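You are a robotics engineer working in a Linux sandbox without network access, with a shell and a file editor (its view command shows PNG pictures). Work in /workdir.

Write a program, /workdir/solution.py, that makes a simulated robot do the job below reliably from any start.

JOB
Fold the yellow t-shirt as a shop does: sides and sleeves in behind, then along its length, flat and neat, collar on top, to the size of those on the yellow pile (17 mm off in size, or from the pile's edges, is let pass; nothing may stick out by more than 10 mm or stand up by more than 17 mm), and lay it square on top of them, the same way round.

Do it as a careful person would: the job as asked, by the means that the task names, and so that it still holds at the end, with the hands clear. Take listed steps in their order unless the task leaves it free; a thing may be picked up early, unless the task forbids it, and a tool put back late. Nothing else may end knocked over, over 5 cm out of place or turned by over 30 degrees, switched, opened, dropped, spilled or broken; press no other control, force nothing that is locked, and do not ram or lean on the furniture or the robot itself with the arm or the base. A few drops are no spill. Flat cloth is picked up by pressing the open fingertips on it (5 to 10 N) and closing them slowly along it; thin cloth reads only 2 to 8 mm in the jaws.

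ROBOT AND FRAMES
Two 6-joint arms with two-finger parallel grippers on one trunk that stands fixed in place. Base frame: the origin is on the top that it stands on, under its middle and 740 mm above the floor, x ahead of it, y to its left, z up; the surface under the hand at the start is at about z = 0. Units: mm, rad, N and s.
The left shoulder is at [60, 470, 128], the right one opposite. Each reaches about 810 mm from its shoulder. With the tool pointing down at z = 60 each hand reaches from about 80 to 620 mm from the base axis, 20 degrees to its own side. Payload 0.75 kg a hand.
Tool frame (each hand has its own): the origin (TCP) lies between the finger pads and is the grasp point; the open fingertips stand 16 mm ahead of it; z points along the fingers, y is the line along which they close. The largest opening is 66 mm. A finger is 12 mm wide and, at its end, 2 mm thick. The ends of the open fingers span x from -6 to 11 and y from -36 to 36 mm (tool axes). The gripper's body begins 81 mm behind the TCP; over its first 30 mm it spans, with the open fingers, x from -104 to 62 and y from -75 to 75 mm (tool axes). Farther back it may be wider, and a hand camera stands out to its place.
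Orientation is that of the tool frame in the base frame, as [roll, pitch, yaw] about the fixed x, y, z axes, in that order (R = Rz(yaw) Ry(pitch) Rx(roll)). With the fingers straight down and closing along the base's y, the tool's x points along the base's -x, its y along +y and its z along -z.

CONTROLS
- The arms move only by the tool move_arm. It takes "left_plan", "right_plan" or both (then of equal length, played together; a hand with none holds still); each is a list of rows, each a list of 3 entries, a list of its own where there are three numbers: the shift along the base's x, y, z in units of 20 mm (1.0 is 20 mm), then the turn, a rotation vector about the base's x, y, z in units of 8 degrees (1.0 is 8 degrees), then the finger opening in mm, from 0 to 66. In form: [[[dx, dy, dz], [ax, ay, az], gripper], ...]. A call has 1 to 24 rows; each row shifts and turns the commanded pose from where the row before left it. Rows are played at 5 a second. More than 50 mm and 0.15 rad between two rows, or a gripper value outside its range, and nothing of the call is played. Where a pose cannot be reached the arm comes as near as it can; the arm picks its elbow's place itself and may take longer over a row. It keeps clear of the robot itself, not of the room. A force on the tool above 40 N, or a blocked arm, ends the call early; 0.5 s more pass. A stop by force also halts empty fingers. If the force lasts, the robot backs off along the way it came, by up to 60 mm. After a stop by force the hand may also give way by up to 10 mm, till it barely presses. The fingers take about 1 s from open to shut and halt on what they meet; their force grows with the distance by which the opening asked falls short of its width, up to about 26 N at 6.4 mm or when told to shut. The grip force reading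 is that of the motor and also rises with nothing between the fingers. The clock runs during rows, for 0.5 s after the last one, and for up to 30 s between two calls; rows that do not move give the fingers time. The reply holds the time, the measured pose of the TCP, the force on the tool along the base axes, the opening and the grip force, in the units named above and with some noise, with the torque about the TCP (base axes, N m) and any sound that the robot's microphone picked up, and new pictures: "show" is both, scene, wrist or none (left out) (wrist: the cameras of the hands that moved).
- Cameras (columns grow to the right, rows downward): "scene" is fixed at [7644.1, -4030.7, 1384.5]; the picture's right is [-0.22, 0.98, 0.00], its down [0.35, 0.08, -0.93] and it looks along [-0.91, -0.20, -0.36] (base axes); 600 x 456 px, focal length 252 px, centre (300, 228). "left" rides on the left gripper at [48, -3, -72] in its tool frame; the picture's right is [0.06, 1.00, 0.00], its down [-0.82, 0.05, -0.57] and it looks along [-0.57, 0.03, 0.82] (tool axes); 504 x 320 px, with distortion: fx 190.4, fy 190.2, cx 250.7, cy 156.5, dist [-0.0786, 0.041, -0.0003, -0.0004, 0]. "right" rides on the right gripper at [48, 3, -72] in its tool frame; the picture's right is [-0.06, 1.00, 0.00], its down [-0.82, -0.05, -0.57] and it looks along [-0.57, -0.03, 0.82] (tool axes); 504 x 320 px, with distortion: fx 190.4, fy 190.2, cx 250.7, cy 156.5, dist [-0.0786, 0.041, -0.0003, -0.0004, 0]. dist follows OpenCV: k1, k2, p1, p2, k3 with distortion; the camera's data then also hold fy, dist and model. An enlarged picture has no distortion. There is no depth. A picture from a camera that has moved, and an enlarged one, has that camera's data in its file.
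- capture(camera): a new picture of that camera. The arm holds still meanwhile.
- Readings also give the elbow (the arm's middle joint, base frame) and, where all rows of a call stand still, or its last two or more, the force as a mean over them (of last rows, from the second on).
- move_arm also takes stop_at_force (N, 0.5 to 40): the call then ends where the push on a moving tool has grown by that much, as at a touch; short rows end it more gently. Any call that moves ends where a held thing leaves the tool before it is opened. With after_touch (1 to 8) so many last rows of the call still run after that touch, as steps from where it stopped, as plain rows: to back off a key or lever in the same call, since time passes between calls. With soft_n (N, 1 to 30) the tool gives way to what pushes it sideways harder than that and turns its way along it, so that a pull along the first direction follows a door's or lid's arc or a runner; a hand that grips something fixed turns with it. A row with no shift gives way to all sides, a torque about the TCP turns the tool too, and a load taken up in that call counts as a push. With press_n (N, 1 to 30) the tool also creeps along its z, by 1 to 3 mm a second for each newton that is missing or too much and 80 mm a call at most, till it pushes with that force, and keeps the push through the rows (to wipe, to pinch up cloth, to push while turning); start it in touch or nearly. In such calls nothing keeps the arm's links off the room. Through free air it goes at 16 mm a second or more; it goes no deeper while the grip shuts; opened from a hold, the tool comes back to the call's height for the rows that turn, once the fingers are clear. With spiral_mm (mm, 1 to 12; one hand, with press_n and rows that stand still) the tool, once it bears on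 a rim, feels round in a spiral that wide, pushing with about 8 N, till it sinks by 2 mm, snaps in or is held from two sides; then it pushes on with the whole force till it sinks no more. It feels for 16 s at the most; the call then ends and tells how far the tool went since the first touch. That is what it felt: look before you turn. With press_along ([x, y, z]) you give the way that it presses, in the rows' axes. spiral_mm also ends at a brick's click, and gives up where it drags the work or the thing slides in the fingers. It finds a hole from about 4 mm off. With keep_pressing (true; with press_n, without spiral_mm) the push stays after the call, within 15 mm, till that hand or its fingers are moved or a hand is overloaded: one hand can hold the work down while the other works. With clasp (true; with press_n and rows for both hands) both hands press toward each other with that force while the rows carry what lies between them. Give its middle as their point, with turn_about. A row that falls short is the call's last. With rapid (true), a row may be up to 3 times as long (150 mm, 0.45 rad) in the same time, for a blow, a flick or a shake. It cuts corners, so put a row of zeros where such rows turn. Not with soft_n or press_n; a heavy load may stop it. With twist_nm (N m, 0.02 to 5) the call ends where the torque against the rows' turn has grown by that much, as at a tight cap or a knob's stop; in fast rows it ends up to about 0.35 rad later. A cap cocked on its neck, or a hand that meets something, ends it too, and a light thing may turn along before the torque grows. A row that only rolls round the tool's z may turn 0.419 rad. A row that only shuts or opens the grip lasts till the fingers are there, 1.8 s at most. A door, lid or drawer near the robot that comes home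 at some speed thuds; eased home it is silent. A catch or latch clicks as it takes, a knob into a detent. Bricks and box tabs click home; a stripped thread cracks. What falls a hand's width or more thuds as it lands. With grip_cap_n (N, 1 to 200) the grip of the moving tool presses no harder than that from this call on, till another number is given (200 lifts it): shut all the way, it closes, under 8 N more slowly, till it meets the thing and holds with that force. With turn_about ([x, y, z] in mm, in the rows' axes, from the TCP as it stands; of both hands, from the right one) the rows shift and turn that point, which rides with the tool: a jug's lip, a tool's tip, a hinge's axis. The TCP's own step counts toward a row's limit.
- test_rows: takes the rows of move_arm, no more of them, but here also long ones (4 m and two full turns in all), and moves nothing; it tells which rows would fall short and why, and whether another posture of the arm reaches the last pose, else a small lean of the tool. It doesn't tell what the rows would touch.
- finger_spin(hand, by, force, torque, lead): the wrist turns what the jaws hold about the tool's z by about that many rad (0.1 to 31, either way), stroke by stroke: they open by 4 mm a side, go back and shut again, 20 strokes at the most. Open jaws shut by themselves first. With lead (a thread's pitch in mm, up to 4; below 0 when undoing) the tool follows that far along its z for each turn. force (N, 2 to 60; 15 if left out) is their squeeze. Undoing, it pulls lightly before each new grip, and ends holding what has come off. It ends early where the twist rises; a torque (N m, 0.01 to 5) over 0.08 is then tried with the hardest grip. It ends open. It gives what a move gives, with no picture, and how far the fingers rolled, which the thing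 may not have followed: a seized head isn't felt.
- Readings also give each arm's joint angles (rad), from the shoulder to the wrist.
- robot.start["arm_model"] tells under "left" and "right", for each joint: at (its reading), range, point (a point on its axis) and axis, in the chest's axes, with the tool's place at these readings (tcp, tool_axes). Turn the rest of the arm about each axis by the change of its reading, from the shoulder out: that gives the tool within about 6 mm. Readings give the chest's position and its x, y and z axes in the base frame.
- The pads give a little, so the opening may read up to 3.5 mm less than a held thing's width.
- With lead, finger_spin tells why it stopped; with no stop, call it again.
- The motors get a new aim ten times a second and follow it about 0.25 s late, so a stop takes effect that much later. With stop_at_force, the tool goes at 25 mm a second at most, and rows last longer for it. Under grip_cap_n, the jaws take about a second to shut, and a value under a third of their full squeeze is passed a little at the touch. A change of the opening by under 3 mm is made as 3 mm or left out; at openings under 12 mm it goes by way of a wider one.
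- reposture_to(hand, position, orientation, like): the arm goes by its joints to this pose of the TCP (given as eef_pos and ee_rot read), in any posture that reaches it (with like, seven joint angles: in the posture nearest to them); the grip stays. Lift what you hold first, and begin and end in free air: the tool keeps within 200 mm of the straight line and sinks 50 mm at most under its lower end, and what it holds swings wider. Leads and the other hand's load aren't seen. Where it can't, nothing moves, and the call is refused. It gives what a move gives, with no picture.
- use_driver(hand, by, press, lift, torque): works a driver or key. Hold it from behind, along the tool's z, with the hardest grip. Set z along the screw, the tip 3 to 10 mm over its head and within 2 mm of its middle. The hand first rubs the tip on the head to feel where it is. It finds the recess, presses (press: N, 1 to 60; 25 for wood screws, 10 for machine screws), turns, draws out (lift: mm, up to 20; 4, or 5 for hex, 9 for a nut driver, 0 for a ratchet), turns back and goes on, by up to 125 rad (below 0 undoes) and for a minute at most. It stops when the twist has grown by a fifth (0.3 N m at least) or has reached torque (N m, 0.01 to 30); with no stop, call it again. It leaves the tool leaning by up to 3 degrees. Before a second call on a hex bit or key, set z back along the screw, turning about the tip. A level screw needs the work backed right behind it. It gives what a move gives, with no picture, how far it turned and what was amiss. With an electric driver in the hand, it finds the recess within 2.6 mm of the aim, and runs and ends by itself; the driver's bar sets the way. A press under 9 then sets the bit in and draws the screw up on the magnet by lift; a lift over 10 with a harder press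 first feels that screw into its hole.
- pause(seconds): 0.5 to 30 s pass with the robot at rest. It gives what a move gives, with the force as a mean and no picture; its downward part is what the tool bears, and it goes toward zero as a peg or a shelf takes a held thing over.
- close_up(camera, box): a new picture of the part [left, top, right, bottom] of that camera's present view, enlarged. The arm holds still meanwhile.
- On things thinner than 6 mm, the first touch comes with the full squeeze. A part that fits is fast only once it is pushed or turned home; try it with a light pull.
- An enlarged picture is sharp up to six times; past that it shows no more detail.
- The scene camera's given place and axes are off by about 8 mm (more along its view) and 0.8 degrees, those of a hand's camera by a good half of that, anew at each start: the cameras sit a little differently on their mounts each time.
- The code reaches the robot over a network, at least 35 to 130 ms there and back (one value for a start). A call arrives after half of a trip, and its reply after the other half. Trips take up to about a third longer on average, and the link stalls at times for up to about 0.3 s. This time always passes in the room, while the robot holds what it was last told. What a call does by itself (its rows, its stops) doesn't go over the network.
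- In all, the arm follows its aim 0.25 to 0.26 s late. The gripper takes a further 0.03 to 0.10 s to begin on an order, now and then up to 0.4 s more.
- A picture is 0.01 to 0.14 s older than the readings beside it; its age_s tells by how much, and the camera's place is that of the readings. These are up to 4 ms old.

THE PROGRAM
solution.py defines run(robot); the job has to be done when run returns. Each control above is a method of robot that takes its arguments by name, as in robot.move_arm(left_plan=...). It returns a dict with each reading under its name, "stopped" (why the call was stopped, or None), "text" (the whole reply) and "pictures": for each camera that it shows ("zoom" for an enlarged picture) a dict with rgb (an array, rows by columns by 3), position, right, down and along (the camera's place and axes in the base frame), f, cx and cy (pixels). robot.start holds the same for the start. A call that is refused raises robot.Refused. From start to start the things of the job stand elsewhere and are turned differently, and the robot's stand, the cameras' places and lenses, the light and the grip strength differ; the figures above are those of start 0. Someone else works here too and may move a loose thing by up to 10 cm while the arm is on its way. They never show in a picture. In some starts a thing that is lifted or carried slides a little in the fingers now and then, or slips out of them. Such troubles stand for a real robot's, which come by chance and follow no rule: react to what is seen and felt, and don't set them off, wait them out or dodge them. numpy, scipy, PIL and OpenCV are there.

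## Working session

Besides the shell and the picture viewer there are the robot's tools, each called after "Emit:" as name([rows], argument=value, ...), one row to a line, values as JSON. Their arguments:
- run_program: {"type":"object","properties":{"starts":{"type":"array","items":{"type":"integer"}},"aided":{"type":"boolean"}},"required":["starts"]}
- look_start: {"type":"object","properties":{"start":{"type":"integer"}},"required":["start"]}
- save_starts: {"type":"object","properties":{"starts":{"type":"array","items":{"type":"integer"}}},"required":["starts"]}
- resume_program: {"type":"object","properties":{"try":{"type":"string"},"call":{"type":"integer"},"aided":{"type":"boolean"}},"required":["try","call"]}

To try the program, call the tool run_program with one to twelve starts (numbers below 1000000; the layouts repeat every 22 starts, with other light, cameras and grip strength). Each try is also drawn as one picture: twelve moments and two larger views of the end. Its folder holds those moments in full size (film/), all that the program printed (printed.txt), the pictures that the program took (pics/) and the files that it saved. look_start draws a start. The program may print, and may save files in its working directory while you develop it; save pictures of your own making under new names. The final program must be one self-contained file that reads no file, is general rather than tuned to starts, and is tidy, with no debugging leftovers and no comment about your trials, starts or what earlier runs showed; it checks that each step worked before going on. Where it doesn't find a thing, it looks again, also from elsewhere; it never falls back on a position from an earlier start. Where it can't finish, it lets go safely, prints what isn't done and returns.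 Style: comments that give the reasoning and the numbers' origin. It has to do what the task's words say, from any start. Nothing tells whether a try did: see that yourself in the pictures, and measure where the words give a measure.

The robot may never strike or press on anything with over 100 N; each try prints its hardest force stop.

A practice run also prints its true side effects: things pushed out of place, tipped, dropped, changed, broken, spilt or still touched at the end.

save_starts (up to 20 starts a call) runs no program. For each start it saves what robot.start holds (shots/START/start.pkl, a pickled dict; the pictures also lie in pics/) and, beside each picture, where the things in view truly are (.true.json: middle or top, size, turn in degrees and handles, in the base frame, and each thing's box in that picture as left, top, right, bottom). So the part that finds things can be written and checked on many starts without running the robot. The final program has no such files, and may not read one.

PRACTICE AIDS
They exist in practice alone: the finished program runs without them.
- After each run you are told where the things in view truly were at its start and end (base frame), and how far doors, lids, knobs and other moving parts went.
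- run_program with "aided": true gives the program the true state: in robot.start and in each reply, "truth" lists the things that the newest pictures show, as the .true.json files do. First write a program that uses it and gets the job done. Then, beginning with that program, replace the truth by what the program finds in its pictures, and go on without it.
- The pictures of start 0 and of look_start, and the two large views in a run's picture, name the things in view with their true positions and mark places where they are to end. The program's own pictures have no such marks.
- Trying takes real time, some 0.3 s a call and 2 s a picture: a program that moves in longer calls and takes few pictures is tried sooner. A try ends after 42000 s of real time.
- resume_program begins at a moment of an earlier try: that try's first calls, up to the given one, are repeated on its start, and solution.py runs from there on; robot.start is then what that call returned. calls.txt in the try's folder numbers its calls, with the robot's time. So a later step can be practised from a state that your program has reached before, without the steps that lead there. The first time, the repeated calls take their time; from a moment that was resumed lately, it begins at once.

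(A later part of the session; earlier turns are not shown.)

```bash
cd /workdir/dev && cat p2_see.py p3_shape.py
```

```text
# ---------------------------------------------------------------------------
# Seeing the table.  Hand pictures are laid onto a level plane, which gives a
# plan view in millimetres.
# ---------------------------------------------------------------------------
class Plan:
    """A grid over part of the table: rows run along x, columns along y."""

    def __init__(self, centre, half, cell):
        self.cell = cell
        self.origin = np.asarray(centre[:2], float) - half
        self.shape = tuple((2 * np.broadcast_to(half, 2) / cell).astype(int) + 1)
        self.xy = self.origin + cell * np.stack(np.mgrid[:self.shape[0], :self.shape[1]], -1)

    def read(self, image, points):
        """An image's values at points given in millimetres."""
        index = (np.asarray(points)[..., :2] - self.origin) / self.cell
        return ndimage.map_coordinates(image, np.moveaxis(index, -1, 0), order=1, mode="nearest")

    def depth(self, mask):
        """The distance from a mask's edge in millimetres, positive inside."""
        inner, outer = (cv2.distanceTransform(m.astype(np.uint8), cv2.DIST_L2, 5) for m in (mask, ~mask))
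        return np.clip(np.where(mask, inner - .5, .5 - outer), -1e4, 1e4) * self.cell

    def opened(self, mask, radius):
        """The mask without its parts that are too narrow for a disc."""
        return self.depth(self.depth(mask) > radius) > -radius

    def closed(self, mask, radius):
        return ~self.opened(~mask, radius)

    def lay(self, view, z, hidden=()):
        """A view's colours on the plane at height z, and how well each cell is seen."""
        points = np.dstack([self.xy, np.broadcast_to(z, self.shape)])
        pixels = view.project(points)
        colour = cv2.remap(view.rgb, pixels, None, cv2.INTER_CUBIC).astype(np.float32) * view.gain
        ray = view.camera()[0] - points
        far = np.linalg.norm(ray, axis=2)
        sharp = np.minimum(view.k[0, 0] / far * self.cell, 1)
        return colour, cv2.remap(view.usable(hidden), pixels, None, cv2.INTER_LINEAR) * (ray[..., 2] / far) ** 2 * sharp

    def mosaic(self, views, z, hidden=()):
        total, weight = np.zeros(self.shape + (3,)), np.zeros(self.shape)
        for view in views:
            colour, w = self.lay(view, z, hidden)
            w = w.astype(float) ** 8      # nearly a choice of the best view, but without seams
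            total += colour * w[..., None]
            weight += w
        return (total / np.maximum(weight, 1e-30)[..., None]).astype(np.float32), weight > 1e-14

    def carve(self, views, z):
        """The cells at height z that are cloth in every view that shows them, and how surely each is printed on."""
        points = np.dstack([self.xy, np.broadcast_to(z, self.shape)])
        solid, ink, count = np.ones(self.shape, bool), np.zeros(self.shape), np.zeros(self.shape)
        for view in views:
            pixels, ray = view.project(points), view.camera()[0] - points
            seen = cv2.remap(view.usable(), pixels, None, cv2.INTER_LINEAR) > 0.3
            seen &= ray[..., 2] > 0.7 * np.linalg.norm(ray, axis=2)
            layers = cv2.remap(cloth_in(view), pixels, None, cv2.INTER_LINEAR)
            solid &= ~seen | (layers[..., 0] > 0.5)
            ink += seen * layers[..., 1]
            count += seen
        solid = ndimage.binary_fill_holes(solid & (count > 0))
        return solid, solid * ink / np.maximum(count, 1)


def balance(views):
    """Sets each camera's gains so that the table top, the lightest wide grey in sight, reads 200 in each colour."""
    spots = np.stack(np.mgrid[-420:421:12, -420:421:12, 0:1], -1).reshape(-1, 3)
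    for hand in HANDS:
        own, colours = [view for view in views if view.hand == hand], []
        for view in own:
            pixels = view.project(spots)[None]
            seen = cv2.remap(view.usable(), pixels, None, cv2.INTER_NEAREST) > 0.9
            colours.append(cv2.remap(view.rgb, pixels, None, cv2.INTER_LINEAR)[seen])
        colours = np.vstack(colours).astype(float)
        colours = colours[colours.min(1) > 0.68 * colours.max(1)]
        bright = colours.sum(1)
        own[0].gain[:] = 200 / np.median(colours[bright > 0.85 * np.percentile(bright, 92)], axis=0)


def tint(colour):
    """How far a colour lacks blue (0 for grey), and its hue from 0 for red to 1 for pure yellow."""
    r, g, b = np.moveaxis(colour, -1, 0)
    return 1 - 2 * b / np.maximum(r + g, 1), (g - b) / np.maximum(r - b, 1)


def yellow(colour):
    """Shirt cloth has a strength of 0.45 to 0.7 at a hue of 0.75; bare wood about 0.35 at a hue of 0.6."""
    strength, hue = tint(colour)
    return (strength > 0.31 + 2.2 * np.maximum(0.74 - hue, 0)) & (hue < 1.05) & (colour[..., 0] > 25)


def lettered(colour):
    """The dull violet of the print's lettering."""
    r, g, b = np.moveaxis(colour, -1, 0)
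    return (b > 1.04 * g) & (r > 1.02 * g) & (b > 0.85 * r) & (g > 40) & (g < 175)


def cloth_in(view):
    """Two layers over a picture: 1 where it shows shirt cloth, and 1 where that cloth is printed on."""
    if view.layers is None:
        colour = cv2.GaussianBlur(view.rgb * view.gain, (0, 0), 0.7)
        plain, disc = yellow(colour), np.ones((3, 3), bool)
        plain = ndimage.binary_propagation(ndimage.binary_opening(plain, disc), mask=plain)
        cloth = ndimage.binary_fill_holes(ndimage.binary_closing(np.pad(plain, 1, "edge"), disc))[1:-1, 1:-1]
        view.layers = np.dstack([cloth, cloth & ~plain & (colour.max(2) > 60)]).astype(np.float32)
    return view.layers


class Lookouts:
    """Safe poses from which the hand cameras look down on the table."""

    def __init__(self, arms):
        self.arms, self.poses = arms, {}
        for hand, sign in zip(HANDS, (1, -1)):
            found = []
            for height, out, swing, (yaw, lean) in itertools.product(
                    (260, 330, 410, 490), range(130, 620, 60), range(-165, 20, 12),
                    # With the hand turned round, the camera gets farthest out and still looks straight down.
                    [*itertools.product((-70, -35, 0, 35, 70), (-12, 0, 14)), (-140, -22), (140, -22)]):
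                eye = at(SHOULDER[hand][:2] + out * towards(sign * rad(swing)), height)
                r = tool(sign * rad(swing + yaw), rad(lean) * towards(sign * rad(swing + yaw)))
                p = eye - r @ [48, 0, -72]      # where the camera rides on the hand
                if sign * p[1] > 20 and (height > 300 or out > 450) and reachable(hand, p, r):
                    q = inverse(hand, p, r)
                    if pole_gap(hand, q) > 40:
                        found.append((q, eye, r))
            self.poses[hand] = [np.array(x) for x in zip(*found)]

    def quality(self, hand, spots):
        """How well each pose shows each spot: best from straight above and near."""
        _, eye, r = self.poses[hand]
        ray = (spots[None] - eye[:, None]).astype(np.float32)
        v = ray @ r.astype(np.float32)
        # Clear of the fingers and inside the picture: from 2 degrees short of the fingers' direction
        # to 23 beyond it, and 42 degrees to each side.
        inside = (-v[..., 0] > -0.035 * v[..., 2]) & (-v[..., 0] < 0.42 * v[..., 2]) & (np.abs(v[..., 1]) < 0.9 * v[..., 2])
        far = np.linalg.norm(ray, axis=2)
        return inside * (0.3 + 0.7 * (ray[..., 2] / far) ** 4) * np.minimum(480 / far, 1)

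    def scan(self, spots, z=0., hands=HANDS, enough=0.8, rounds=4, zoom=2):
        """Pictures that together show all the spots, chosen one after another for what they add."""
        arms = self.arms
        spots = np.c_[np.asarray(spots)[:, :2], np.full(len(spots), z)]
        qualities = {h: np.minimum(self.quality(h, spots), enough) for h in hands}
        have, views = np.zeros(len(spots)), []
        for _ in range(rounds):
            goals = {}
            for hand in sorted(hands, key=lambda h: -np.maximum(qualities[h] - have, 0).mean(1).max()):
                joints = self.poses[hand][0]
                gain = np.maximum(qualities[hand] - have, 0).mean(1)
                worth = gain / (1 + 0.08 * np.abs(joints - arms.joints(hand)).max(1))
                safe = (k for k in np.argsort(-worth)[:400] if gain[k] > 0.006 and arms.intrusion(hand, joints[k], 40) == 0)
                for k in itertools.islice(safe, 40):
                    if arms.clear({**goals, hand: joints[k]}):
                        goals[hand] = joints[k]
                        have = np.maximum(have, qualities[hand][k])
                        break
            if not goals:
                break
            arms.swing(goals, rest=1, grips=dict.fromkeys(goals, OPEN))
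            for hand in goals:
                views += shoot(arms, hand, zoom)
        return views


def shoot(arms, hand, zoom=2):
    """A picture, and enlarged ones of those parts of its free half that show cloth."""
    view = arms.view(hand)
    views = [view]
    cloth = yellow(view.rgb * view.gain) & view.free()
    cloth[170:] = False
    cloth = cv2.morphologyEx(cloth.astype(np.uint8), cv2.MORPH_OPEN, np.ones((3, 3), np.uint8)) > 0
    height, width = np.array(cloth.shape) // max(zoom, 1)
    while zoom > 1 and cloth.sum() > 150 and len(views) < 7:
        rows, columns = np.nonzero(cloth)
        left = int(np.clip(columns.min() - 12, 0, cloth.shape[1] - width))
        top = int(np.clip(rows[columns < left + width].min() - 12, 0, cloth.shape[0] - height))
        views.append(arms.view(hand, (left, top, left + width, top + height)))
        cloth[top:top + height - 12, left:left + width - (12 if left + width < cloth.shape[1] else 0)] = False
    return views


# ---------------------------------------------------------------------------
# The shirt's outline.  In the shirt's own frame u runs from the collar's two
# tips towards the hem and v across, from the middle line.
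# ---------------------------------------------------------------------------
LENGTH, WIDTH = 430., 300.      # of the spread shirt's body, measured in plan views
# Half of the yoke's outline as (u, v): the back of the neck, the collar's tip and the sloping shoulder.
HALF_YOKE = np.array([(12.5, 0), (12.3, 8), (11.6, 16), (10.3, 24), (8.3, 32), (5.6, 40), (2.8, 47), (1.5, 52),
                      (5, 57), (9, 63), (13, 71), (17, 79), (21, 87), (26, 97), (31, 108)])
YOKE = np.vstack([HALF_YOKE, HALF_YOKE[1:] * [1, -1]])
HALF_SHIRT = np.array([(2, 52), (25, 100), (48, 150), (95, 222), (170, 185), (255, 150), (345, 150), (LENGTH, 150)])
STATIONS = np.arange(35., LENGTH - 10, 10)    # the u at which the sides are measured


class Frame:
    """A place and a heading on the table."""

    def __init__(self, origin, angle):
        self.origin, self.angle = np.asarray(origin, float), float(angle)
        self.axes = np.array([towards(angle), towards(angle + math.pi / 2)])

    def world(self, uv):
        return self.origin + np.asarray(uv, float) @ self.axes

    def local(self, xy):
        return (np.asarray(xy)[..., :2] - self.origin) @ self.axes.T

    def area(self, u, v, count=(11, 9)):
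        """A grid of points over the rectangle with these ranges."""
        return self.world(list(itertools.product(np.linspace(*u, count[0]), np.linspace(*v, count[1]))))

    def shirt_spots(self, half=160., sleeves=True):
        """Points over a shirt that lies in this frame."""
        return np.vstack([self.area((-10, 440), (-half, half))] + [self.area((40, 190), (-225, 225), (8, 2))] * sleeves)


def fit(misses, start):
    """The figures, all in about millimetres, that make the misses least; a few wide ones count for little."""
    steps = np.eye(len(start)) / 2
    return optimize.least_squares(misses, start, lambda x: np.array([misses(x + e) - misses(x - e) for e in steps]).T,
                                  loss="cauchy", f_scale=1.5, max_nfev=20).x


class Shape:
    """A patch of cloth in a plan view."""

    def __init__(self, plan, colour, mask):
        self.plan, self.colour, self.mask = plan, colour, mask
        self.depth = cv2.GaussianBlur(plan.depth(mask), (0, 0), 0.8)
        self.points = plan.xy[mask]
        self.area = len(self.points) * plan.cell ** 2
        outline = max(cv2.findContours(mask.astype(np.uint8), cv2.RETR_EXTERNAL, cv2.CHAIN_APPROX_NONE)[0], key=len)
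        self.outline = plan.origin + plan.cell * outline[:, 0, ::-1]
        self.centre = self.points.mean(0)

    def inside(self, points):
        return self.plan.read(self.depth, points)

    def inward(self, point, radius=30):
        """The direction in which the cloth lies, seen from a point of its edge."""
        return unit(self.points[np.linalg.norm(self.points - point, axis=1) < radius].mean(0) - point)

    def printed(self):
        """The points that show the print."""
        return self.plan.xy[self.plan.opened((self.depth > 3) & ~yellow(self.colour) & (self.colour.max(2) > 70), 2.5)]

    def fit_yoke(self, span=115, body=150):
        """The frame that puts the yoke's outline on this one, and the mean miss in millimetres.

        The yoke is compared out to `span` on each side, and cloth has to follow it as far as `body`.
        """
        yoke = YOKE[np.abs(YOKE[:, 1]) < span]
        chest = np.mgrid[45:body + 1:35, -60:61:40].reshape(2, -1).T

        def misses(pose):
            frame = Frame(pose[:2], pose[2] / 100)
            return np.r_[self.inside(frame.world(yoke)), np.minimum(self.inside(frame.world(chest)), 0) / 2]

        def cost(pose):
            return np.minimum(np.abs(misses(pose)), 8).sum() / len(yoke)

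        # Any point of the outline may be the back of the neck; the chord across it gives the heading.
        points = self.outline[::2]
        reach = int(22 / self.plan.cell)
        chords = np.roll(points, reach, 0) - np.roll(points, -reach, 0)
        angles = np.arctan2(chords[:, 0], -chords[:, 1])
        ahead = np.c_[np.cos(angles), np.sin(angles)]
        flip = self.inside(points + 25 * ahead) < self.inside(points - 25 * ahead)
        angles, ahead[flip] = angles + math.pi * flip, -ahead[flip]
        starts = sorted(np.c_[points - HALF_YOKE[0, 0] * ahead, 100 * angles], key=cost)[:6]
        best = min((fit(misses, start) for start in starts), key=cost)
        return Frame(best[:2], wrap(best[2] / 100)), cost(best)


def cloth_patches(plan, views, z, hidden=()):
    """The patches of shirt cloth in a plan view at height z, the largest first."""
    colour, seen = plan.mosaic(views, z, hidden)
    colour = cv2.GaussianBlur(colour, (0, 0), 0.6)
    mask = plan.opened(yellow(colour) & seen, 3)
    # The print is not yellow: add its strokes, and fill what is enclosed.
    lettering = (plan.depth(mask) > -9) & seen & lettered(colour)
    mask = ndimage.binary_fill_holes(plan.closed(mask | lettering, 3))
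    labels, count = ndimage.label(mask)
    sizes = np.bincount(labels.ravel(), minlength=count + 1)[1:] * plan.cell ** 2
    return [Shape(plan, colour, labels == k + 1) for k in np.argsort(-sizes) if sizes[k] > 8000]


def reaches(shape, frame, stations=STATIONS):
    """How far the cloth reaches out from the middle line at each station, for v > 0 and for v < 0."""
    u, v = frame.local(shape.outline).T
    near = np.abs(u - stations[:, None]) < 6
    return np.array([np.where(near, sign * v, 0).max(1) for sign in (1, -1)])


def ends(shape, frame, v, width=6):
    """The u at which the cloth begins and ends, at v from the middle line."""
    local = frame.local(shape.points)
    u = local[np.abs(local[:, 1] - v) < width, 0]
    return np.percentile(u, [0.5, 99.5])


def sides_of(frame):
    """The sign of v on each hand's side of the shirt."""
    left = 1 if frame.axes[1][1] > 0 else -1
    return {"left": left, "right": -left}
```

```bash
cd /workdir/dev && cat p4_table.py p5_hands.py
```

```text
# ---------------------------------------------------------------------------
# The table and the pile.
# ---------------------------------------------------------------------------
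PACKET = np.array([229., 189.])     # length and width of a shirt on the pile, with its rounded edges
LAYER = 20.7                        # its thickness


class Pile(Frame):
    """The middle of the pile's top shirt, sought near a point; the heading points to its collar."""

    def __init__(self, views, near, within, top):
        self.top = top
        rough, window = Plan(near, within + 150, 4.), Plan((0, 0), 180, 4.)
        solid, ink = (layer.astype(np.float32) for layer in rough.carve(views, top - 8))
        best = -math.inf
        for angle in np.radians(np.arange(0, 360, 6)):
            # A rectangle of cloth with none round it, and with the whole print on it, towards the fold.
            u, v = np.moveaxis(Frame((0, 0), angle).local(window.xy), -1, 0)
            beyond = np.maximum(np.abs(u) - PACKET[0] / 2, np.abs(v) - PACKET[1] / 2)
            face, ring = beyond < -10, (beyond > 5) & (beyond < 30)
            chest = face & (u > -85) & (u < 25)
            score = (cv2.filter2D(solid, -1, face / face.sum() - 0.6 * ring / ring.sum())
                     + cv2.filter2D(ink, -1, (2. * chest - face) / chest.sum()))
            score[np.linalg.norm(rough.xy - near, axis=2) > within] = -1
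            if score.max() > best:
                best, pose = score.max(), np.r_[rough.xy[np.unravel_index(score.argmax(), score.shape)], 100 * angle]

        fine = Plan(pose[:2], 175, 1.5)
        solid, ink = fine.carve(views, top - 8)
        depth = cv2.GaussianBlur(fine.depth(solid), (0, 0), 0.8)
        steps = np.linspace(-.8, .8, 9)
        sides = np.array([(s, side) for s in steps for side in (-1, 1)] + [(-1, s) for s in steps])
        collar = YOKE[np.abs(YOKE[:, 1]) < 75]

        def misses(guess):
            half = guess[3:] / 2
            outline = Frame(guess[:2], guess[2] / 100).world(np.vstack([sides * half, (half[0], 0) - collar]))
            return np.r_[fine.read(depth, outline), (guess[3:] - PACKET + 10) / 3]

        found = fit(misses, np.r_[pose, PACKET - 10])
        super().__init__(found[:2], wrap(found[2] / 100))
        self.sure = best > 1.05 and np.minimum(np.abs(misses(found)), 8).mean() < 3.5
        NOTE("pile", found[:2], round(math.degrees(self.angle), 1), found[3:], "score", round(best, 2), "miss", np.minimum(np.abs(misses(found)), 8).mean().round(1), top)  # DEV

    def beyond(self, points):
        """How far points lie outside the pile."""
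        return np.linalg.norm(np.maximum(np.abs(self.local(points)) - PACKET / 2, 0), axis=-1)

    def spots(self, margin=0., count=(7, 7)):
        half = PACKET / 2 + margin
        return self.area((-half[0], half[0]), (-half[1], half[1]), count)

    def block(self):
        """Points round a box that holds the pile, whose shirts lie a few millimetres askew."""
        return np.array([at(point, z) for point in self.spots(9, (4, 4)) for z in (0, self.top + 3)])

    def measure_top(self, views):
        """The height of a whole number of shirts at which the views agree best on where the print is."""
        plan = Plan(self.origin, 130, 2.)

        def agreement(z):
            inks = [plan.carve([view], z - 6)[1] for view in views]    # the chest lies a little under the collar
            return sum((a * b).sum() / math.sqrt((a * a).sum() * (b * b).sum() + 1) for a, b in itertools.combinations(inks, 2))

        NOTE("tops", [round(agreement(z), 2) for z in LAYER * np.arange(1, 7)])  # DEV
        return max(LAYER * np.arange(1, 7), key=lambda z: (agreement(z) + 0.01) * (1 - 0.003 * abs(z - self.top)))


class Table:
    """What the robot knows of its table: the bare top, the things on it and the pile."""

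    def __init__(self, arms, views):
        self.arms, self.lookouts, self.plan = arms, Lookouts(arms), Plan((0, 0), 850, 5.)
        arms.skyline = lambda points: np.clip(2 * (np.abs(points[:, 0]) - 420), 70, 280)    # till more is known
        self.near = Frame((0, 0), 0).area((-120, 340), (-330, 330))
        views = views + self.lookouts.scan(self.near, enough=0.6, zoom=1)
        balance(views)
        self.pile = Pile(views[2 * len(SURVEY):], (60, 0), 420, 3 * LAYER)
        self.find_pile(measure=True)
        for _ in range(3):
            frontier = self.chart(views)
            if len(frontier) < 600:
                break
            views += self.lookouts.scan(frontier[::len(frontier) // 150], enough=0.45, rounds=2, zoom=1)
        KEEP("chart", views)  # DEV
        arms.skyline, arms.side = self.skyline, np.sign(self.plan.xy[self.margin > 0][:, 0].mean())

    def chart(self, views):
        """Finds the table's outline and the things on it.  Returns the unseen places where it may go on."""
        plan = self.plan
        colour, seen = plan.mosaic(views, 0, [self.pile.block()])
        radius = np.linalg.norm(plan.xy, axis=2)
        grey = plan.opened(seen & (np.ptp(colour, axis=2) < 0.2 * colour.max(2)) & (colour.min(2) > 140), 9)
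        labels = ndimage.label(grey)[0]
        sizes = np.bincount(labels[radius < 420], minlength=2)
        bare = grey & np.isin(labels, np.flatnonzero(sizes > 0.15 * sizes[1:].max()))
        if plan.depth(bare).max() < 80:
            raise Trouble("the table is not to be seen")
        hull = cv2.convexHull(np.argwhere(plan.opened(bare & (np.abs(plan.xy[..., 1]) < 560), 45))[:, ::-1].astype(np.int32))
        self.margin = plan.depth(cv2.fillConvexPoly(np.zeros(plan.shape, np.uint8), hull, 1) > 0)
        # What else lies on the table stays there, but for the shirts: they are the only large yellow things.
        labels = ndimage.label(plan.closed(yellow(colour) & seen & (self.margin > 0), 12))[0]
        cloth = (labels > 0) & (np.bincount(labels.ravel()) * plan.cell ** 2 > 15000)[labels]
        loose = plan.xy[cloth & (self.pile.beyond(plan.xy) > 20)]
        self.heap = Frame(np.median(loose, axis=0), 0).area((-115, 115), (-115, 115)) if len(loose) else self.near
        cloth |= self.pile.beyond(plan.xy) < 20
        self.things = plan.depth(plan.opened(seen & ~bare & (self.margin > 10) & (plan.depth(cloth) < -35), 18))
        self.dev = colour  # DEV
        return plan.xy[~seen & (plan.depth(bare) > -120) & (radius > 250) & (radius < 650)
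                       & (self.pile.beyond(plan.xy) > 60)]

    def skyline(self, points):
        """Heights to keep above.  Things on the table are low; off it, the first hand's breadth is seen to be clear."""
        off = np.clip(1.5 * (-self.plan.read(self.margin, points) - 70), 6, 280)
        low = np.where(self.plan.read(self.things, points) > -10, 80, (self.pile.beyond(points) < 12) * (self.pile.top + 8))
        foot = 170 * (np.linalg.norm(np.abs(points[:, :2] - (SHOULDER["left"][0], 0)) - (0, SHOULDER["left"][1]), axis=1) < 58)
        return np.max([off * (np.linalg.norm(points[:, :2], axis=1) > 450), low, foot], axis=0).clip(6)

    def look(self, spots, z, **options):
        arms = self.arms
        if min(arms.tip(h)[2] for h in HANDS) < 260 and arm_gap({h: arms.joints(h) for h in HANDS}) < 120:
            stand_back(arms, *HANDS)
        return self.lookouts.scan(spots, z, **options)

    def find_pile(self, measure=False):
        """Looks at the pile from straight above, and again, then all round, if it isn't where it was."""
        arms = self.arms
        for attempt in range(5):
            last = self.pile
            hand = min(HANDS, key=lambda h: np.linalg.norm(last.origin - SHOULDER[h][:2]))
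            stand_back(arms, other(hand))
            views = self.look(last.spots(20), last.top, hands=[hand], rounds=1, enough=1)
            p, r = forward(hand, arms.joints(hand))[:2]
            for place in (p + 70 * r[:, 1], p - 70 * r[:, 1])[:2 * measure]:
                q = inverse(hand, place, r)
                if reachable(hand, place, r) and pole_gap(hand, q) > 25 and arms.clear({hand: q}):
                    arms.swing({hand: q}, rest=1)
                    views += shoot(arms, hand)
            _KEEP.setdefault("piles", []).append(views)  # DEV
            top = last.measure_top([view for view in views if view.dist.any()]) if measure else last.top
            self.pile = Pile(views, last.origin, 130, top)
            if self.pile.sure and np.linalg.norm(self.pile.origin - last.origin) < 35:
                return
            if not self.pile.sure and attempt:
                self.pile = Pile(self.look(self.near, top, enough=0.7, zoom=1), last.origin, 420 if measure else 150, top)
        raise Trouble("the yellow pile is not to be found")

    def find_shirt(self, spots, z):
        """The shirt as it lies now.  Where it reaches beyond the spots, or isn't among them, the look is widened."""
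        views = []
        for _ in range(4):
            views += self.look(spots, z, rounds=3)
            plan = Plan((spots.max(0) + spots.min(0)) / 2, np.ptp(spots, axis=0) / 2 + 130, 1.5)
            patches = cloth_patches(plan, views, z, [self.pile.block()])
            if not patches or patches[0].area < 15000:
                spots = self.plan.xy[::12, ::12][self.margin[::12, ::12] > 0]
                continue
            shirt = patches[0]
            SEEN(self.arms, views, shirt, z)  # DEV
            if np.linalg.norm(shirt.outline[::10, None] - spots, axis=2).min(1).max() < 75:
                return shirt
            spots = shirt.points[::len(shirt.points) // 150]
        raise Trouble("the shirt is not to be found")

    def work_place(self):
        """The frame in which the shirt is best spread: clear of all else, and within both hands' reach."""
        def excess(values, scale):
            return (np.maximum(values, 0) / scale).max(-1) ** 3

        half = np.vstack([np.linspace(a, b, 3) for a, b in zip(HALF_SHIRT, HALF_SHIRT[1:])] + [(120, 60), (300, 60)])
        origins = np.stack(np.mgrid[-400:401:10, -300:301:10], -1).reshape(-1, 1, 2)
        options = []
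        for turn in np.radians(np.arange(-72, 73, 4)):
            frame = Frame((0, 0), self.pile.angle + turn)
            # The cloth itself, the nearest places for the hands, and where the hanging sleeves come down.
            cloth, pinched, cuffs = (origins + frame.world(np.vstack([points, np.multiply(points, [1, -1])]))
                                     for points in (half, [(15, 76), (85, 215)], [(-10, 185)]))
            cost = (turn / rad(60)) ** 2 + excess(70 - self.pile.beyond(cloth), 17)
            cost += excess(50 + self.plan.read(self.things, cloth), 17)
            cost += excess(25 - self.plan.read(self.margin, cloth), 32) + excess(105 - np.linalg.norm(cuffs, axis=-1), 22)
            cost += excess(160 - np.linalg.norm(pinched, axis=-1), 20) + excess(125 - np.linalg.norm(cloth, axis=-1), 20)
            cost += 1e3 * (frame.local(origins)[:, 0, 0] < 85 - 0.7 * np.abs(frame.local(origins)[:, 0, 1]))  # ahead of the pole
            # An upright hand reaches 585 mm from its shoulder, and each 10 degrees of lean add 35 mm.
            for hand, sign in sides_of(frame).items():
                tasks = origins + frame.world(np.multiply([(40, 76), (415, 135), (425, 70)], [1, sign]))
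                cost += excess(np.linalg.norm(tasks - SHOULDER[hand][:2], axis=-1) - (535, 580, 600), 48)
                cost += excess(230 - np.linalg.norm(cloth - SHOULDER[hand][:2], axis=-1), 30)
            options.append((cost.min(), Frame(origins[cost.argmin(), 0], wrap(frame.angle))))
        NOTE("work place", *[(round(c, 1), f.origin, round(math.degrees(f.angle))) for c, f in [min(options, key=lambda option: option[0])]])  # DEV
        return min(options, key=lambda option: option[0])[1]


# ---------------------------------------------------------------------------
# Handling cloth: choosing how to hold the hand, pinching and letting go.
# ---------------------------------------------------------------------------
HOPELESS = 14.     # a strain from which on a spot is taken to be out of reach


def strain(arms, hand, spot, forced=1., beside=None):
    """How awkward a spot is for a hand.

    `forced` weighs each rad by which the reach turns the tool; `beside` is the other arm's posture.
    """
    q = posture(hand, spot)
    p, r = forward(hand, q)[:2]
    crowding = 0. if beside is None else max(0., 30 - arm_gap({hand: q, other(hand): beside}))
    return (np.linalg.norm(p + TIP * r[:, 2] - spot[:3]) + 100 * np.maximum(np.maximum(Q_MIN - q, q - Q_MAX), 0).sum()
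            + 0.6 * max(0., 18 - pole_gap(hand, q, arms.side)) + 0.5 * arms.intrusion(hand, q) + 0.4 * crowding
            + forced * angle_between(r, tool(spot[3], spot[4:])))


def wedging(hand, spot, way):
    """How hard a fingertip is driven into the table for each newton that pushes it along that way.

    From about 0.8 on, friction holds it fast like a stick that is pushed ahead.
    """
    push = np.linalg.solve(give(hand, posture(hand, spot)), at(way, 0))
    return -push[2] / np.linalg.norm(push[:2])


def easiest(options, trouble):
    """Of (cost, thing) pairs, the thing whose cost plus trouble is least, and that sum."""
    best, least = None, math.inf
    for cost, thing in sorted(options, key=lambda option: option[0]):
        if cost >= least:
            break
        cost += trouble(thing)
        if cost < least:
            best, least = thing, cost
    return best, least


def landing(arms, hand, xy, z, across, slack=rad(45), lean=(0., 0.), dip=0., beside=None, twist=0.):
    """The easiest spot, and its strain, at which both fingertips meet the table, closing about along `across`.

    The tool leans only about its closing line, so that the tips stay level, but for `dip`, by which the
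    finger that closes in the direction of `across` stands lower than the other.  The wrist is left room
    to turn the tool by `twist` afterwards.
    """
    options = []
    for turn, side, pitch in itertools.product(np.linspace(-slack, slack, 7), (-1, 1),
                                               np.radians([-30, -20, -10, 0, 10, 20, 28, 35, 41, 46])):
        yaw = across + turn + side * math.pi / 2
        spot = make_spot(xy, z, yaw, pitch * towards(yaw) + dip * towards(across + turn))
        options.append(((turn / rad(25)) ** 2 + np.sum((pitch * towards(yaw) - lean) ** 2) / rad(28) ** 2, spot))

    def trouble(spot):
        way = towards(spot[3] + math.pi / 2)
        stuck = 30 * max(0., wedging(hand, spot, way * np.sign(way @ towards(across))) - 0.6) if dip else 0
        q = posture(hand, spot)
        roll = max(q[5], q[5] - twist, key=abs)
        wound = 0.2 * (roll ** 2 + (q[3] + roll) ** 2) + 2 * max(0., abs(roll) - 1.8)
        return strain(arms, hand, spot, 50, beside) + stuck + wound

    return easiest(options, trouble)


def aloft(arms, hand, xy, z, yaw, lean=(0., 0.), beside=None):
    """The easiest spot near the wished yaw and lean for a hand that already holds cloth, and its strain."""
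    extras = [np.zeros(2)] + [rad(size) * towards(rad(way)) for size in (8, 18, 30, 45, 60) for way in range(0, 360, 30)]
    options = [((turn / rad(15)) ** 2 + extra @ extra / rad(30) ** 2, make_spot(xy, z, yaw + turn, lean + extra))
               for turn in np.radians([0, -15, 15, -35, 35]) for extra in extras]
    return easiest(options, lambda spot: strain(arms, hand, spot, 0, beside))


def inward_leans(points):
    """Two grippers are too bulky to stand upright less than 260 mm apart: the lean that each then needs."""
    line = (points["left"] - points["right"])[:2]
    lean = rad(26) * min(1.1, max(0., (260 - np.linalg.norm(line)) / 120)) * unit(line)
    return {"left": -lean, "right": lean}


def farther_first(points):
    """The hands, the one that has the longer reach first."""
    return sorted(HANDS, key=lambda h: -np.linalg.norm(points[h][:2] - SHOULDER[h][:2]))


def both_aloft(arms, points, z, yaws, leans=None):
    """Spots for two hands that hold cloth and keep clear of each other, and the greater of their strains."""
    spots, worst, beside, leans = {}, 0., None, leans or inward_leans(points)
    for hand in farther_first(points):
        spots[hand], cost = aloft(arms, hand, points[hand], z, yaws[hand], leans[hand], beside)
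        worst, beside = max(worst, cost), posture(hand, spots[hand])
    return spots, worst


class Grip:
    """A pinch at the cloth's edge.

    The inner finger presses on the cloth, a bite's length inside the edge, and stays there.  The outer one
    comes down on the bare table, a little lower, and sweeps the edge up against it, with all its layers.
    """

    def __init__(self, arms, hand, edge, inward, bite, thick=3.5, scoop=rad(6), slack=rad(45), beside=None):
        self.edge, self.inward, self.bite, self.thick, self.scoop = edge, inward, bite, thick, scoop
        self.opening = min(OPEN, bite + 16)
        self.dip = min(math.asin(thick / self.opening), scoop)
        self.spot, self.cost = landing(arms, hand, edge + bite * inward, 0, heading(inward), slack, (0, 0), self.dip, beside)
        # A leaning finger meets the table with one corner of its end, so that is what has to be aimed.
        flank = forward(hand, posture(hand, self.spot))[1][:, 0]
        self.spot = shifted(self.spot, flank * np.clip(30 * flank[2], -8, 4))
        closing = towards(self.spot[3] + math.pi / 2)
        self.way = closing * np.sign(closing @ inward)

    def stage(self, opening):
        """The spot for an opening.  As the fingers close, the tool tilts so that the outer one stays on the table."""
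        dip = min(math.asin(self.thick / max(opening, self.thick)), self.scoop)
        return make_spot(self.spot[:2] - self.way * max(opening / 2 - 1.5, 0) * math.cos(dip), 0, self.spot[3],
                         self.spot[4:] + (dip - self.dip) * self.way)

    def start(self):
        return self.stage(self.opening)

    def correct(self, view, height):
        """Shifts the grip to where a close picture shows the edge, which lies at about that height."""
        steps = np.arange(-32., 42)
        along = np.array([-self.inward[1], self.inward[0]])
        xy = self.edge + steps[:, None, None] * self.inward + np.arange(-4, 5, 2)[:, None] * along
        pixels = view.project(np.dstack([xy, np.full(xy.shape[:2], height)]))
        seen = cv2.remap(view.usable(), pixels, None, cv2.INTER_LINEAR).min(1) > 0.1
        cloth = yellow(cv2.remap(view.rgb, pixels, None, cv2.INTER_LINEAR) * view.gain).mean(1) > 0.5
        # From outside inwards: three steps of bare table, then, after a blurred one or two, four of cloth.
        edges = [k for k in range(5, len(steps) - 4)
                 if seen[k - 5:k + 4].all() and cloth[k:k + 4].all() and not cloth[k - 5:k - 2].any()]
        NOTE("  edge", view.hand, steps[edges[0]] if edges else None, int(seen.sum()))  # DEV
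        if edges:
            self.spot = shifted(self.spot, (steps[edges[0]] - 0.5) * self.inward)


def stand_off(arms, spots):
    """Brings the open hands to 100 mm from their spots: back along the fingers, if there is room for that."""
    places = {}
    for hand, spot in spots.items():
        back = -100 * forward(hand, posture(hand, spot))[1][:, 2]
        places[hand] = easiest([(0, shifted(spot, back, max(back[2], 85))), (2, shifted(spot, z=100))],
                               lambda place: strain(arms, hand, place))[0]
    arms.travel({h: posture(h, s) for h, s in places.items()}, grips=dict.fromkeys(spots, OPEN), rest=1, learn=0.5)
    arms.spot.update(places)


def corner_drop(hand, q, opening=0.):
    """How far the fingertips' lowest corner lies under their middle: their ends span -6 to 11 mm along the tool's x."""
    x, y = forward(hand, q)[1][2, :2]
    return max(6 * x, -11 * x) + abs(y) * opening / 2


def pressing(hand, spot, force, opening=0., beyond=1.5):
    """The command that presses the lowest corner of the fingertips straight down at a spot.

    The joints are springs, so it lies below the spot and off to one side, and `beyond` that by some
    millimetres for what isn't known of the height.
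    """
    q = posture(hand, spot)
    yielding = give(hand, q)[2]
    way = -yielding * (force + beyond / yielding[2])
    return shifted(spot, way, way[2] + corner_drop(hand, q, opening))


def pinch(arms, spots, opening, stages=None, height=35., force=8.):
    """Presses the fingertips on the cloth and shuts them slowly; `stages` give each hand's spot for an opening.

    A halt over the spot takes out what the joints' friction has left of error.
    """
    Move(arms, spots).to({h: shifted(s, z=height) for h, s in spots.items()}, 20, opening, 5).play(learn=1)
    PEEK(arms, spots, "hover")  # DEV
    near = {h: pressing(h, s, 0, arms.grip[h], -2) for h, s in spots.items()}
    pressed = {h: pressing(h, s, force, arms.grip[h]) for h, s in spots.items()}
    move = Move(arms, spots).to(near, step=14).to(pressed).to()
    for before, gap in ((opening, 20), (20, 0)):
        move.to({h: pressing(h, stages[h](gap) if stages else s, force, gap) for h, s in spots.items()},
                grip=gap, rows=math.ceil((before - gap) / 7.5))
    if not move.play():
        # Cloth that buckles between the fingers can pass for a lost hold, which ends the call.
        Move(arms, spots).to(grip=0).play()
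    NOTE("pinched", {h: (arms.tip(h).round(1).tolist(), arms.width(h), round(arms.floor[h], 1)) for h in spots})  # DEV
    for hand, spot in spots.items():
        # Each pinch also tells where the table is.
        felt = arms.tip(hand)[2] - corner_drop(hand, arms.joints(hand)) - spot[2]
        arms.floor[hand] = float(np.clip(arms.floor[hand] + 0.6 * np.clip(felt, -6, 4), -8, 10))


def take(arms, grips, edge_height, height=35.):
    """Has each hand look at its edge from close by, and pinch it.  Returns the hands that hold cloth."""
    stand_off(arms, {h: g.start() for h, g in grips.items()})
    for hand, grip in grips.items():
        view = arms.view(hand)
        _KEEP.setdefault("spy", []).append([len(_LOG), view, grip.spot.copy(), grip.inward, grip.bite, edge_height])  # DEV
        grip.correct(view, edge_height)
    pinch(arms, {h: g.start() for h, g in grips.items()}, max(g.opening for g in grips.values()),
          {h: g.stage for h, g in grips.items()}, height)
    for hand, grip in grips.items():
        NOTE("  slid", hand, arms.tip(hand)[:2] - grip.spot[:2])  # DEV
        grip.spot[:2] = arms.tip(hand)[:2]
    return [h for h in grips if holding(arms, [h])]


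def holding(arms, hands):
    """Empty fingers read 0; even one layer of cloth keeps them 0.6 mm apart."""
    return all(arms.width(h) > 0.4 for h in hands)


def let_go(arms, hands, opening=30., strokes=None):
    """Opens and rises.

    A stroke is a sideways shift, which lays the pinched bit over: first the finger on that side moves
    away while the other one stays, then the other one follows it, rising.
    """
    PEEK(arms, hands, "held")  # DEV
    opened, stroked = {}, {}
    for hand in hands:
        stroke = (strokes or {}).get(hand, np.zeros(2))
        closing = forward(hand, arms.joints(hand))[1][:, 1] * opening / 2
        opened[hand] = shifted(arms.spot[hand], closing * np.sign(closing[:2] @ stroke), abs(closing[2]))
        stroked[hand] = shifted(opened[hand], stroke, 0.4 * np.linalg.norm(stroke))
    move = Move(arms, hands).to(opened, grip=opening, rows=3).to().to(stroked, step=14)
    if not move.to({h: aloft(arms, h, s, s[2] + 100, s[3], s[4:])[0] for h, s in stroked.items()}).play():
        Move(arms, hands).to(grip=opening).to({h: shifted(arms.spot[h], z=100) for h in hands}).play()


def stand_back(arms, *hands):
    arms.travel({h: np.r_[arms.joints(h)[0], DRAWN_IN] for h in hands})
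```

```bash
cd /workdir/dev && cat p7_fold.py p8_stack.py
```

```text
# ---------------------------------------------------------------------------
# Folding a shirt that lies spread and face down.
# ---------------------------------------------------------------------------
BITE = 19.      # of the cloth's edge, that the fingers take to turn a side in


def middle_line(shape, yoke):
    """The yoke's frame, turned half way towards the middle of the tail so that both flaps get wide enough."""
    tail = (STATIONS > 280) & (STATIONS < 390)
    one, two = reaches(shape, yoke)[:, tail]
    return Frame(yoke.origin, yoke.angle + 0.6 * np.median((one - two) / 2 / STATIONS[tail]))


def strip_line(shape, frame, stations=STATIONS[2:-3]):
    """The frame that runs midway between the two sides of the narrow shirt."""
    one, two = reaches(shape, frame, stations)
    slope, offset = np.polyfit(stations, (one - two) / 2, 1)
    return Frame(frame.world((0, offset)), frame.angle + slope)


class Turn:
    """One hand's turning in of a side by its outermost cloth.

    A zone is the u near which that is sought, the fold's distance from the middle line, and the shift along u
    that keeps the flap's edge taut.
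    """

    def __init__(self, arms, hand, shape, frame, sign, zone):
        self.arms, self.hand, self.frame, self.sign = arms, hand, frame, sign
        level, self.half, self.pull = zone
        self.outward = sign * frame.axes[1]
        points = shape.plan.xy[shape.depth > 9]
        points = points[shape.inside(points + BITE * self.outward) > 0]
        u, v = frame.local(points).T
        point = points[np.argmax(sign * v - 0.012 * (u - level) ** 2)]
        self.grip = Grip(arms, hand, point + BITE * self.outward, -self.outward, BITE)

    def way(self):
        """The pinched point goes to its mirror image in the fold line, less what the fold's bend takes up."""
        spot = self.grip.spot
        u, out = self.frame.local(spot) * (1, self.sign)
        goal = min(2 * self.half - out + 4, self.half - 14)
        height = 0.38 * (out - goal) + 12
        self.note = (self.hand, self.sign, round(u), round(out), round(goal))  # DEV
        pull = self.pull if self.pull < 100 else np.clip(self.pull - u, 0, 45)
        return [aloft(self.arms, self.hand, self.frame.world((u + share * pull, self.sign * (out + share * (goal - out)))), z, spot[3],
                      (1 - share) * spot[4:] + share * rad(12) * self.outward)[0]
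                for share, z in ((0.2, 0.8 * height), (0.65, height), (1, 13))]

    def postures(self):
        return [posture(self.hand, spot) for spot in [self.grip.start()] + self.way()]


def turn_in(arms, shape, frame, needs):
    """Turns in the first of the needed (side, zone), and another with the other hand if the two keep apart.

    Returns those that were held to the end.
    """
    turns = {h: Turn(arms, h, shape, frame, *needs[0]) for h in HANDS}
    first = min(HANDS, key=lambda h: turns[h].grip.cost + 0.002 * np.linalg.norm(turns[h].grip.spot[:3] - SHOULDER[h]))
    if turns[first].grip.cost > HOPELESS:
        raise Trouble("a side of the shirt is out of reach")
    turns, jobs, second = {first: turns[first]}, {first: needs[0]}, other(first)
    for sign, zone in needs[1:]:
        if sign != needs[0][0] and zone != needs[0][1] and all(n[0] != sign for n in needs[:needs.index((sign, zone))]):
            turn = Turn(arms, second, shape, frame, sign, zone)
            if turn.grip.cost < 6 and all(arm_gap({first: a, second: b}) > 55
                                          for a, b in zip(turns[first].postures(), turn.postures())):
                turns[second], jobs[second] = turn, (sign, zone)
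                break
    else:
        stand_back(arms, second)
    held = take(arms, {h: t.grip for h, t in turns.items()}, 7)
    if held:
        ways, move = {h: turns[h].way() for h in held}, Move(arms, held)
        NOTE("  turn", [turns[h].note for h in held])  # DEV
        for k in range(3):
            move.to({h: way[k] for h, way in ways.items()}, step=30)
        move.play()
    done = [jobs[h] for h in held if holding(arms, [h])]
    let_go(arms, turns, 28, {h: -t.outward * 14 * (h in held) for h, t in turns.items()})
    return done


def smooth_in(arms, frame, sign, u, reach, half):
    """Rolls a flap farther in by stroking it: the fold moves by two thirds of the stroke."""
    outward = sign * frame.axes[1]
    point = frame.world((u, sign * (reach - 18)))
    options = {h: landing(arms, h, point, 4, frame.angle, lean=-rad(10) * outward) for h in HANDS}
    hand = min(HANDS, key=lambda h: options[h][1])
    spot, stroke = options[hand][0], -outward * min(1.4 * (reach - half), 44)
    NOTE("  smooth", hand, sign, u, round(reach), round(np.linalg.norm(stroke)))  # DEV
    stand_back(arms, other(hand))
    stand_off(arms, {hand: spot})
    Move(arms, [hand]).to({hand: shifted(spot, z=35)}, 24).play(learn=1)
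    pressed = pressing(hand, shifted(spot, z=-3), 0, beyond=0)
    move = Move(arms, [hand]).to({hand: pressed}, 14).to({hand: shifted(pressed, stroke)}, 11).to()
    move.to({hand: shifted(spot, stroke, 100)}).play()


def fold_sides(table, shirt, yoke):
    """Turns both sides and sleeves in over the back.  Returns the narrow shirt and its frame."""
    arms, frame = table.arms, middle_line(shirt, yoke)
    zones = [(150, 85, -10), (432, 84, ends(shirt, frame, 0, 60)[1] - 12)]
    needs = [(sign, zone) for zone in zones for sign in (-1, 1)]
    for _ in range(12):
        STAGE("side")  # DEV
        done = turn_in(arms, shirt, frame, needs)
        needs = [need for need in needs if need not in done]
        if not needs: FAKE(table, frame, "strip")  # DEV
        shirt = table.find_shirt(frame.shirt_spots(160 if needs else 120, bool(needs)), 7)
        room = reaches(shirt, frame)
        NOTE("room", frame.origin, round(math.degrees(frame.angle), 1), *room[:, ::3].round().astype(int))  # DEV
        needs = needs or [(sign, (STATIONS[side.argmax()], 88, 0)) for sign, side in zip((1, -1), room) if side.max() > 124]
        if not needs:
            break
    else:
        raise Trouble("the sides would not stay turned in")
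    for _ in range(4):
        frame = strip_line(shirt, frame)
        room = reaches(shirt, frame)
        side = room.max(1).argmax()
        NOTE("room", *room[:, ::3].round().astype(int))  # DEV
        if room.max() < 96:
            break
        STAGE("smooth")  # DEV
        near = np.abs(STATIONS - STATIONS[room[side].argmax()]) < 65
        u = np.clip(STATIONS[near & (room[side] > room.max() - 3)].mean(), 62, 392)
        smooth_in(arms, frame, 1 - 2 * side, u, room[side][np.abs(STATIONS - u) < 25].mean(), 85)
        shirt = table.find_shirt(frame.shirt_spots(110, False), 7)
    return shirt, strip_line(shirt, frame)


def take_both(arms, edges, inwards, height, **style):
    """Has the hands pinch two edges near each other and lift them a little.  Returns their grips, or None if one has missed.

    Only upright fingers pinch surely, and the grippers are too bulky to stand upright side by side,
    so the first one leans out of the way before the second one comes.
    """
    grips, beside = {}, None
    for hand in farther_first(edges)[::-1]:
        grip = grips[hand] = Grip(arms, hand, edges[hand], inwards[hand], beside=beside, **style)
        NOTE("grip", hand, grip.spot, grip.cost)  # DEV
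        if beside is None:
            stand_back(arms, other(hand))
        if not take(arms, {hand: grip}, height, 23 + 2 * height):
            break
        if beside is None:
            spot = aloft(arms, hand, grip.spot, 14, grip.spot[3], rad(38) * unit(edges[other(hand)] - edges[hand]))[0]
            Move(arms, [hand]).to({hand: spot}).play()
            beside = posture(hand, spot)
    else:
        points, yaws = {h: g.spot[:2] for h, g in grips.items()}, {h: g.spot[3] for h, g in grips.items()}
        Move(arms, HANDS).to(both_aloft(arms, points, 35, yaws)[0]).play()
        NOTE("lifted", [arms.width(h) for h in HANDS])  # DEV
        if holding(arms, HANDS):
            return grips
        Move(arms, HANDS).to(both_aloft(arms, points, 12, yaws)[0]).play()
    let_go(arms, grips, style["bite"] + 8, {h: -16 * g.inward for h, g in grips.items()})
    return None


def take_shoulders(arms, shape, frame):
    room = reaches(shape, frame, np.array([45.]))[:, 0]
    places = {h: sign * np.clip(room[int(sign < 0)] - 14, 62, 76) for h, sign in sides_of(frame).items()}
    edges = {h: frame.world((ends(shape, frame, v)[0], v)) for h, v in places.items()}
    return take_both(arms, edges, dict.fromkeys(HANDS, frame.axes[0]), 6, bite=30, thick=4.8, scoop=rad(V["sscoop"]))


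def fold_length(table, shirt, frame):
    """Folds the narrow shirt's top half over onto its tail, which turns the chest up.  Returns the packet and its frame."""
    arms = table.arms
    for _ in range(4):
        STAGE("length")  # DEV
        line = frame.local(shirt.outline)[:, 0].min() + PACKET[0] + 22    # what the bend takes up and the tail gives way
        grips = take_shoulders(arms, shirt, frame)
        if grips:
            break
        shirt = table.find_shirt(frame.shirt_spots(110, False), 7)
    else:
        raise Trouble("the shoulders could not be pinched")
    held = {h: frame.local(g.spot) for h, g in grips.items()}

    def way(share, z):
        points = {h: frame.world((u + share * 2 * (line - u), v * 1.03)) for h, (u, v) in held.items()}
        spots, cost = both_aloft(arms, points, z, {h: g.spot[3] for h, g in grips.items()},
                                 {h: lean - share * rad(12) * grips[h].inward for h, lean in inward_leans(points).items()})
        NOTE("   way", z, round(cost, 1))  # DEV
        return spots

    move = Move(arms, HANDS)
    for share, z in ((0.28, 115), (0.55, 135), (0.9, 55)):
        move.to(way(share, z), step=40)
    move.play(learn=1)
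    Move(arms, HANDS).to(way(1, 24), step=30).play()
    NOTE("held at end", [arms.width(h) for h in HANDS], held)  # DEV
    let_go(arms, HANDS, 40, {h: 20 * g.inward for h, g in grips.items()})
    FAKE(table, frame, "packet")  # DEV
    packet = table.find_shirt(frame.area((line - 10, 2 * line + 10), (-110, 110)), 14)
    return packet, strip_line(packet, frame, line + np.arange(25., 180, 10))


# ---------------------------------------------------------------------------
# Laying the folded shirt on the pile.
# ---------------------------------------------------------------------------
class Carry:
    def __init__(self, arms, packet, frame):
        self.arms = arms
        fold, collar = np.percentile(frame.local(packet.points)[:, 0], [0.1, 99.9])
        here = self.place = Frame(frame.world(((fold + collar) / 2, 0)), frame.angle)
        self.half = (collar - fold) / 2
        NOTE("packet", frame.origin, round(frame.angle, 2), round(collar - fold), reaches(packet, frame, np.arange(fold + 10, collar - 20, 20)).sum(0).round())  # DEV
        signs = sides_of(frame)
        if V["kind"] == "S":
            u = self.half - 72
            room = reaches(packet, here, np.array([u]))[:, 0]
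            edges = {h: here.world((u, sign * room[int(sign < 0)])) for h, sign in signs.items()}
            inwards = {h: -sign * here.axes[1] for h, sign in signs.items()}
        else:
            edges = {h: here.world((ends(packet, here, 66 * sign)[0], 66 * sign)) for h, sign in signs.items()}
            inwards = dict.fromkeys(HANDS, here.axes[0])
        self.grips = take_both(arms, edges, inwards, 14, bite=V["bite"], thick=V["thick"], scoop=rad(V["scoop"]), slack=rad(20))

    def spots(self, place, ahead, z, pitch):
        """The hands' spots for the packet's lying at a place, shifted ahead and raised, and their strain."""
        turn = wrap(place.angle - self.place.angle)
        points = {h: place.world(self.place.local(g.spot) * (1, 1.04) + (ahead, 0)) for h, g in self.grips.items()}
        leans = {h: lean + rad(pitch) * place.axes[0] for h, lean in inward_leans(points).items()}
        return both_aloft(self.arms, points, z, {h: g.spot[3] + turn for h, g in self.grips.items()}, leans)

    def go(self, steps, size, **options):
        move = Move(self.arms, HANDS)
        for step in steps:
            spots, cost = self.spots(*step)
            NOTE("   way", np.array(step[1:]), round(cost, 1), {h: (s[3:], forward(h, posture(h, s))[1][:, 2]) for h, s in spots.items()})  # DEV
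            move.to(spots, size)
        done = move.play(**options) and holding(self.arms, HANDS)
        _KEEP.setdefault("hang", []).extend([self.arms.view("left"), self.arms.view("right")]); t = TRUTH(self.arms); NOTE("hang", t and (t["own_corners"], t["neck"], t["centre"]), [self.arms.width(h) for h in HANDS])  # DEV
        return done


def stack(table, packet, frame, goal, top):
    """Carries the packet over and sets it down on the pile."""
    arms = table.arms
    for _ in range(3):
        STAGE("stack")  # DEV
        carry = Carry(arms, packet, frame)
        here = carry.place
        if carry.grips:
            break
        packet = table.find_shirt(here.area((-125, 125), (-110, 110)), 14)
        frame = strip_line(packet, here, np.arange(-85., 70, 10))
    else:
        raise Trouble("the folded shirt could not be picked up")
    between = Frame((here.origin + goal.origin) / 2, here.angle + wrap(goal.angle - here.angle) / 2)
    held = np.mean([here.local(g.spot)[0] for g in carry.grips.values()])
    hang = abs(held) + carry.half + 8
    if V["kind"] == "S":
        high = top + hang + 25
        carry.go([(here, -0.3 * hang, 0.78 * hang, 14), (here, -0.85 * hang, high, 18)]
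                 + [(between, -0.55 * hang, high, 18), (goal, -0.3 * hang, high, 18), (goal, -0.65 * hang, high, 18)] * bool(top)
                 + [(goal, -hang, high, 18)], 40, learn=0.7)
        carry.go([(goal, 8 - hang, top + hang - 10, 18), (goal, -0.6 * hang, top + 0.66 * hang, 12), (goal, -20, top + 50, 0)], 30, learn=1)
        carry.go([(goal, 6, top + 36, -5), (goal, 3, top + 14, -5)], 20)
        let_go(arms, HANDS, V["bite"] + 10, {h: 18 * sign * goal.axes[1] for h, sign in sides_of(goal).items()})
    else:
        high = hang + 18
        carry.go([(here, 0.3 * hang, 0.68 * hang, 15), (here, 0.6 * hang, high, 5),
                  (between, hang, high, 0), (goal, hang + 35, high, 0)], 36, learn=0.7)
        carry.go([(goal, 0.65 * hang, high - 15, 15), (goal, 0.3 * hang, top + V["low"], 25), (goal, 20, top + 45, 20)], 26, learn=1)
        carry.go([(goal, 0, top + 24, 15), (goal, 0, top + 16, 15)], 16)
        let_go(arms, HANDS, V["bite"] + 10, dict.fromkeys(HANDS, -20 * goal.axes[0]))
    stand_back(arms, *HANDS)
```

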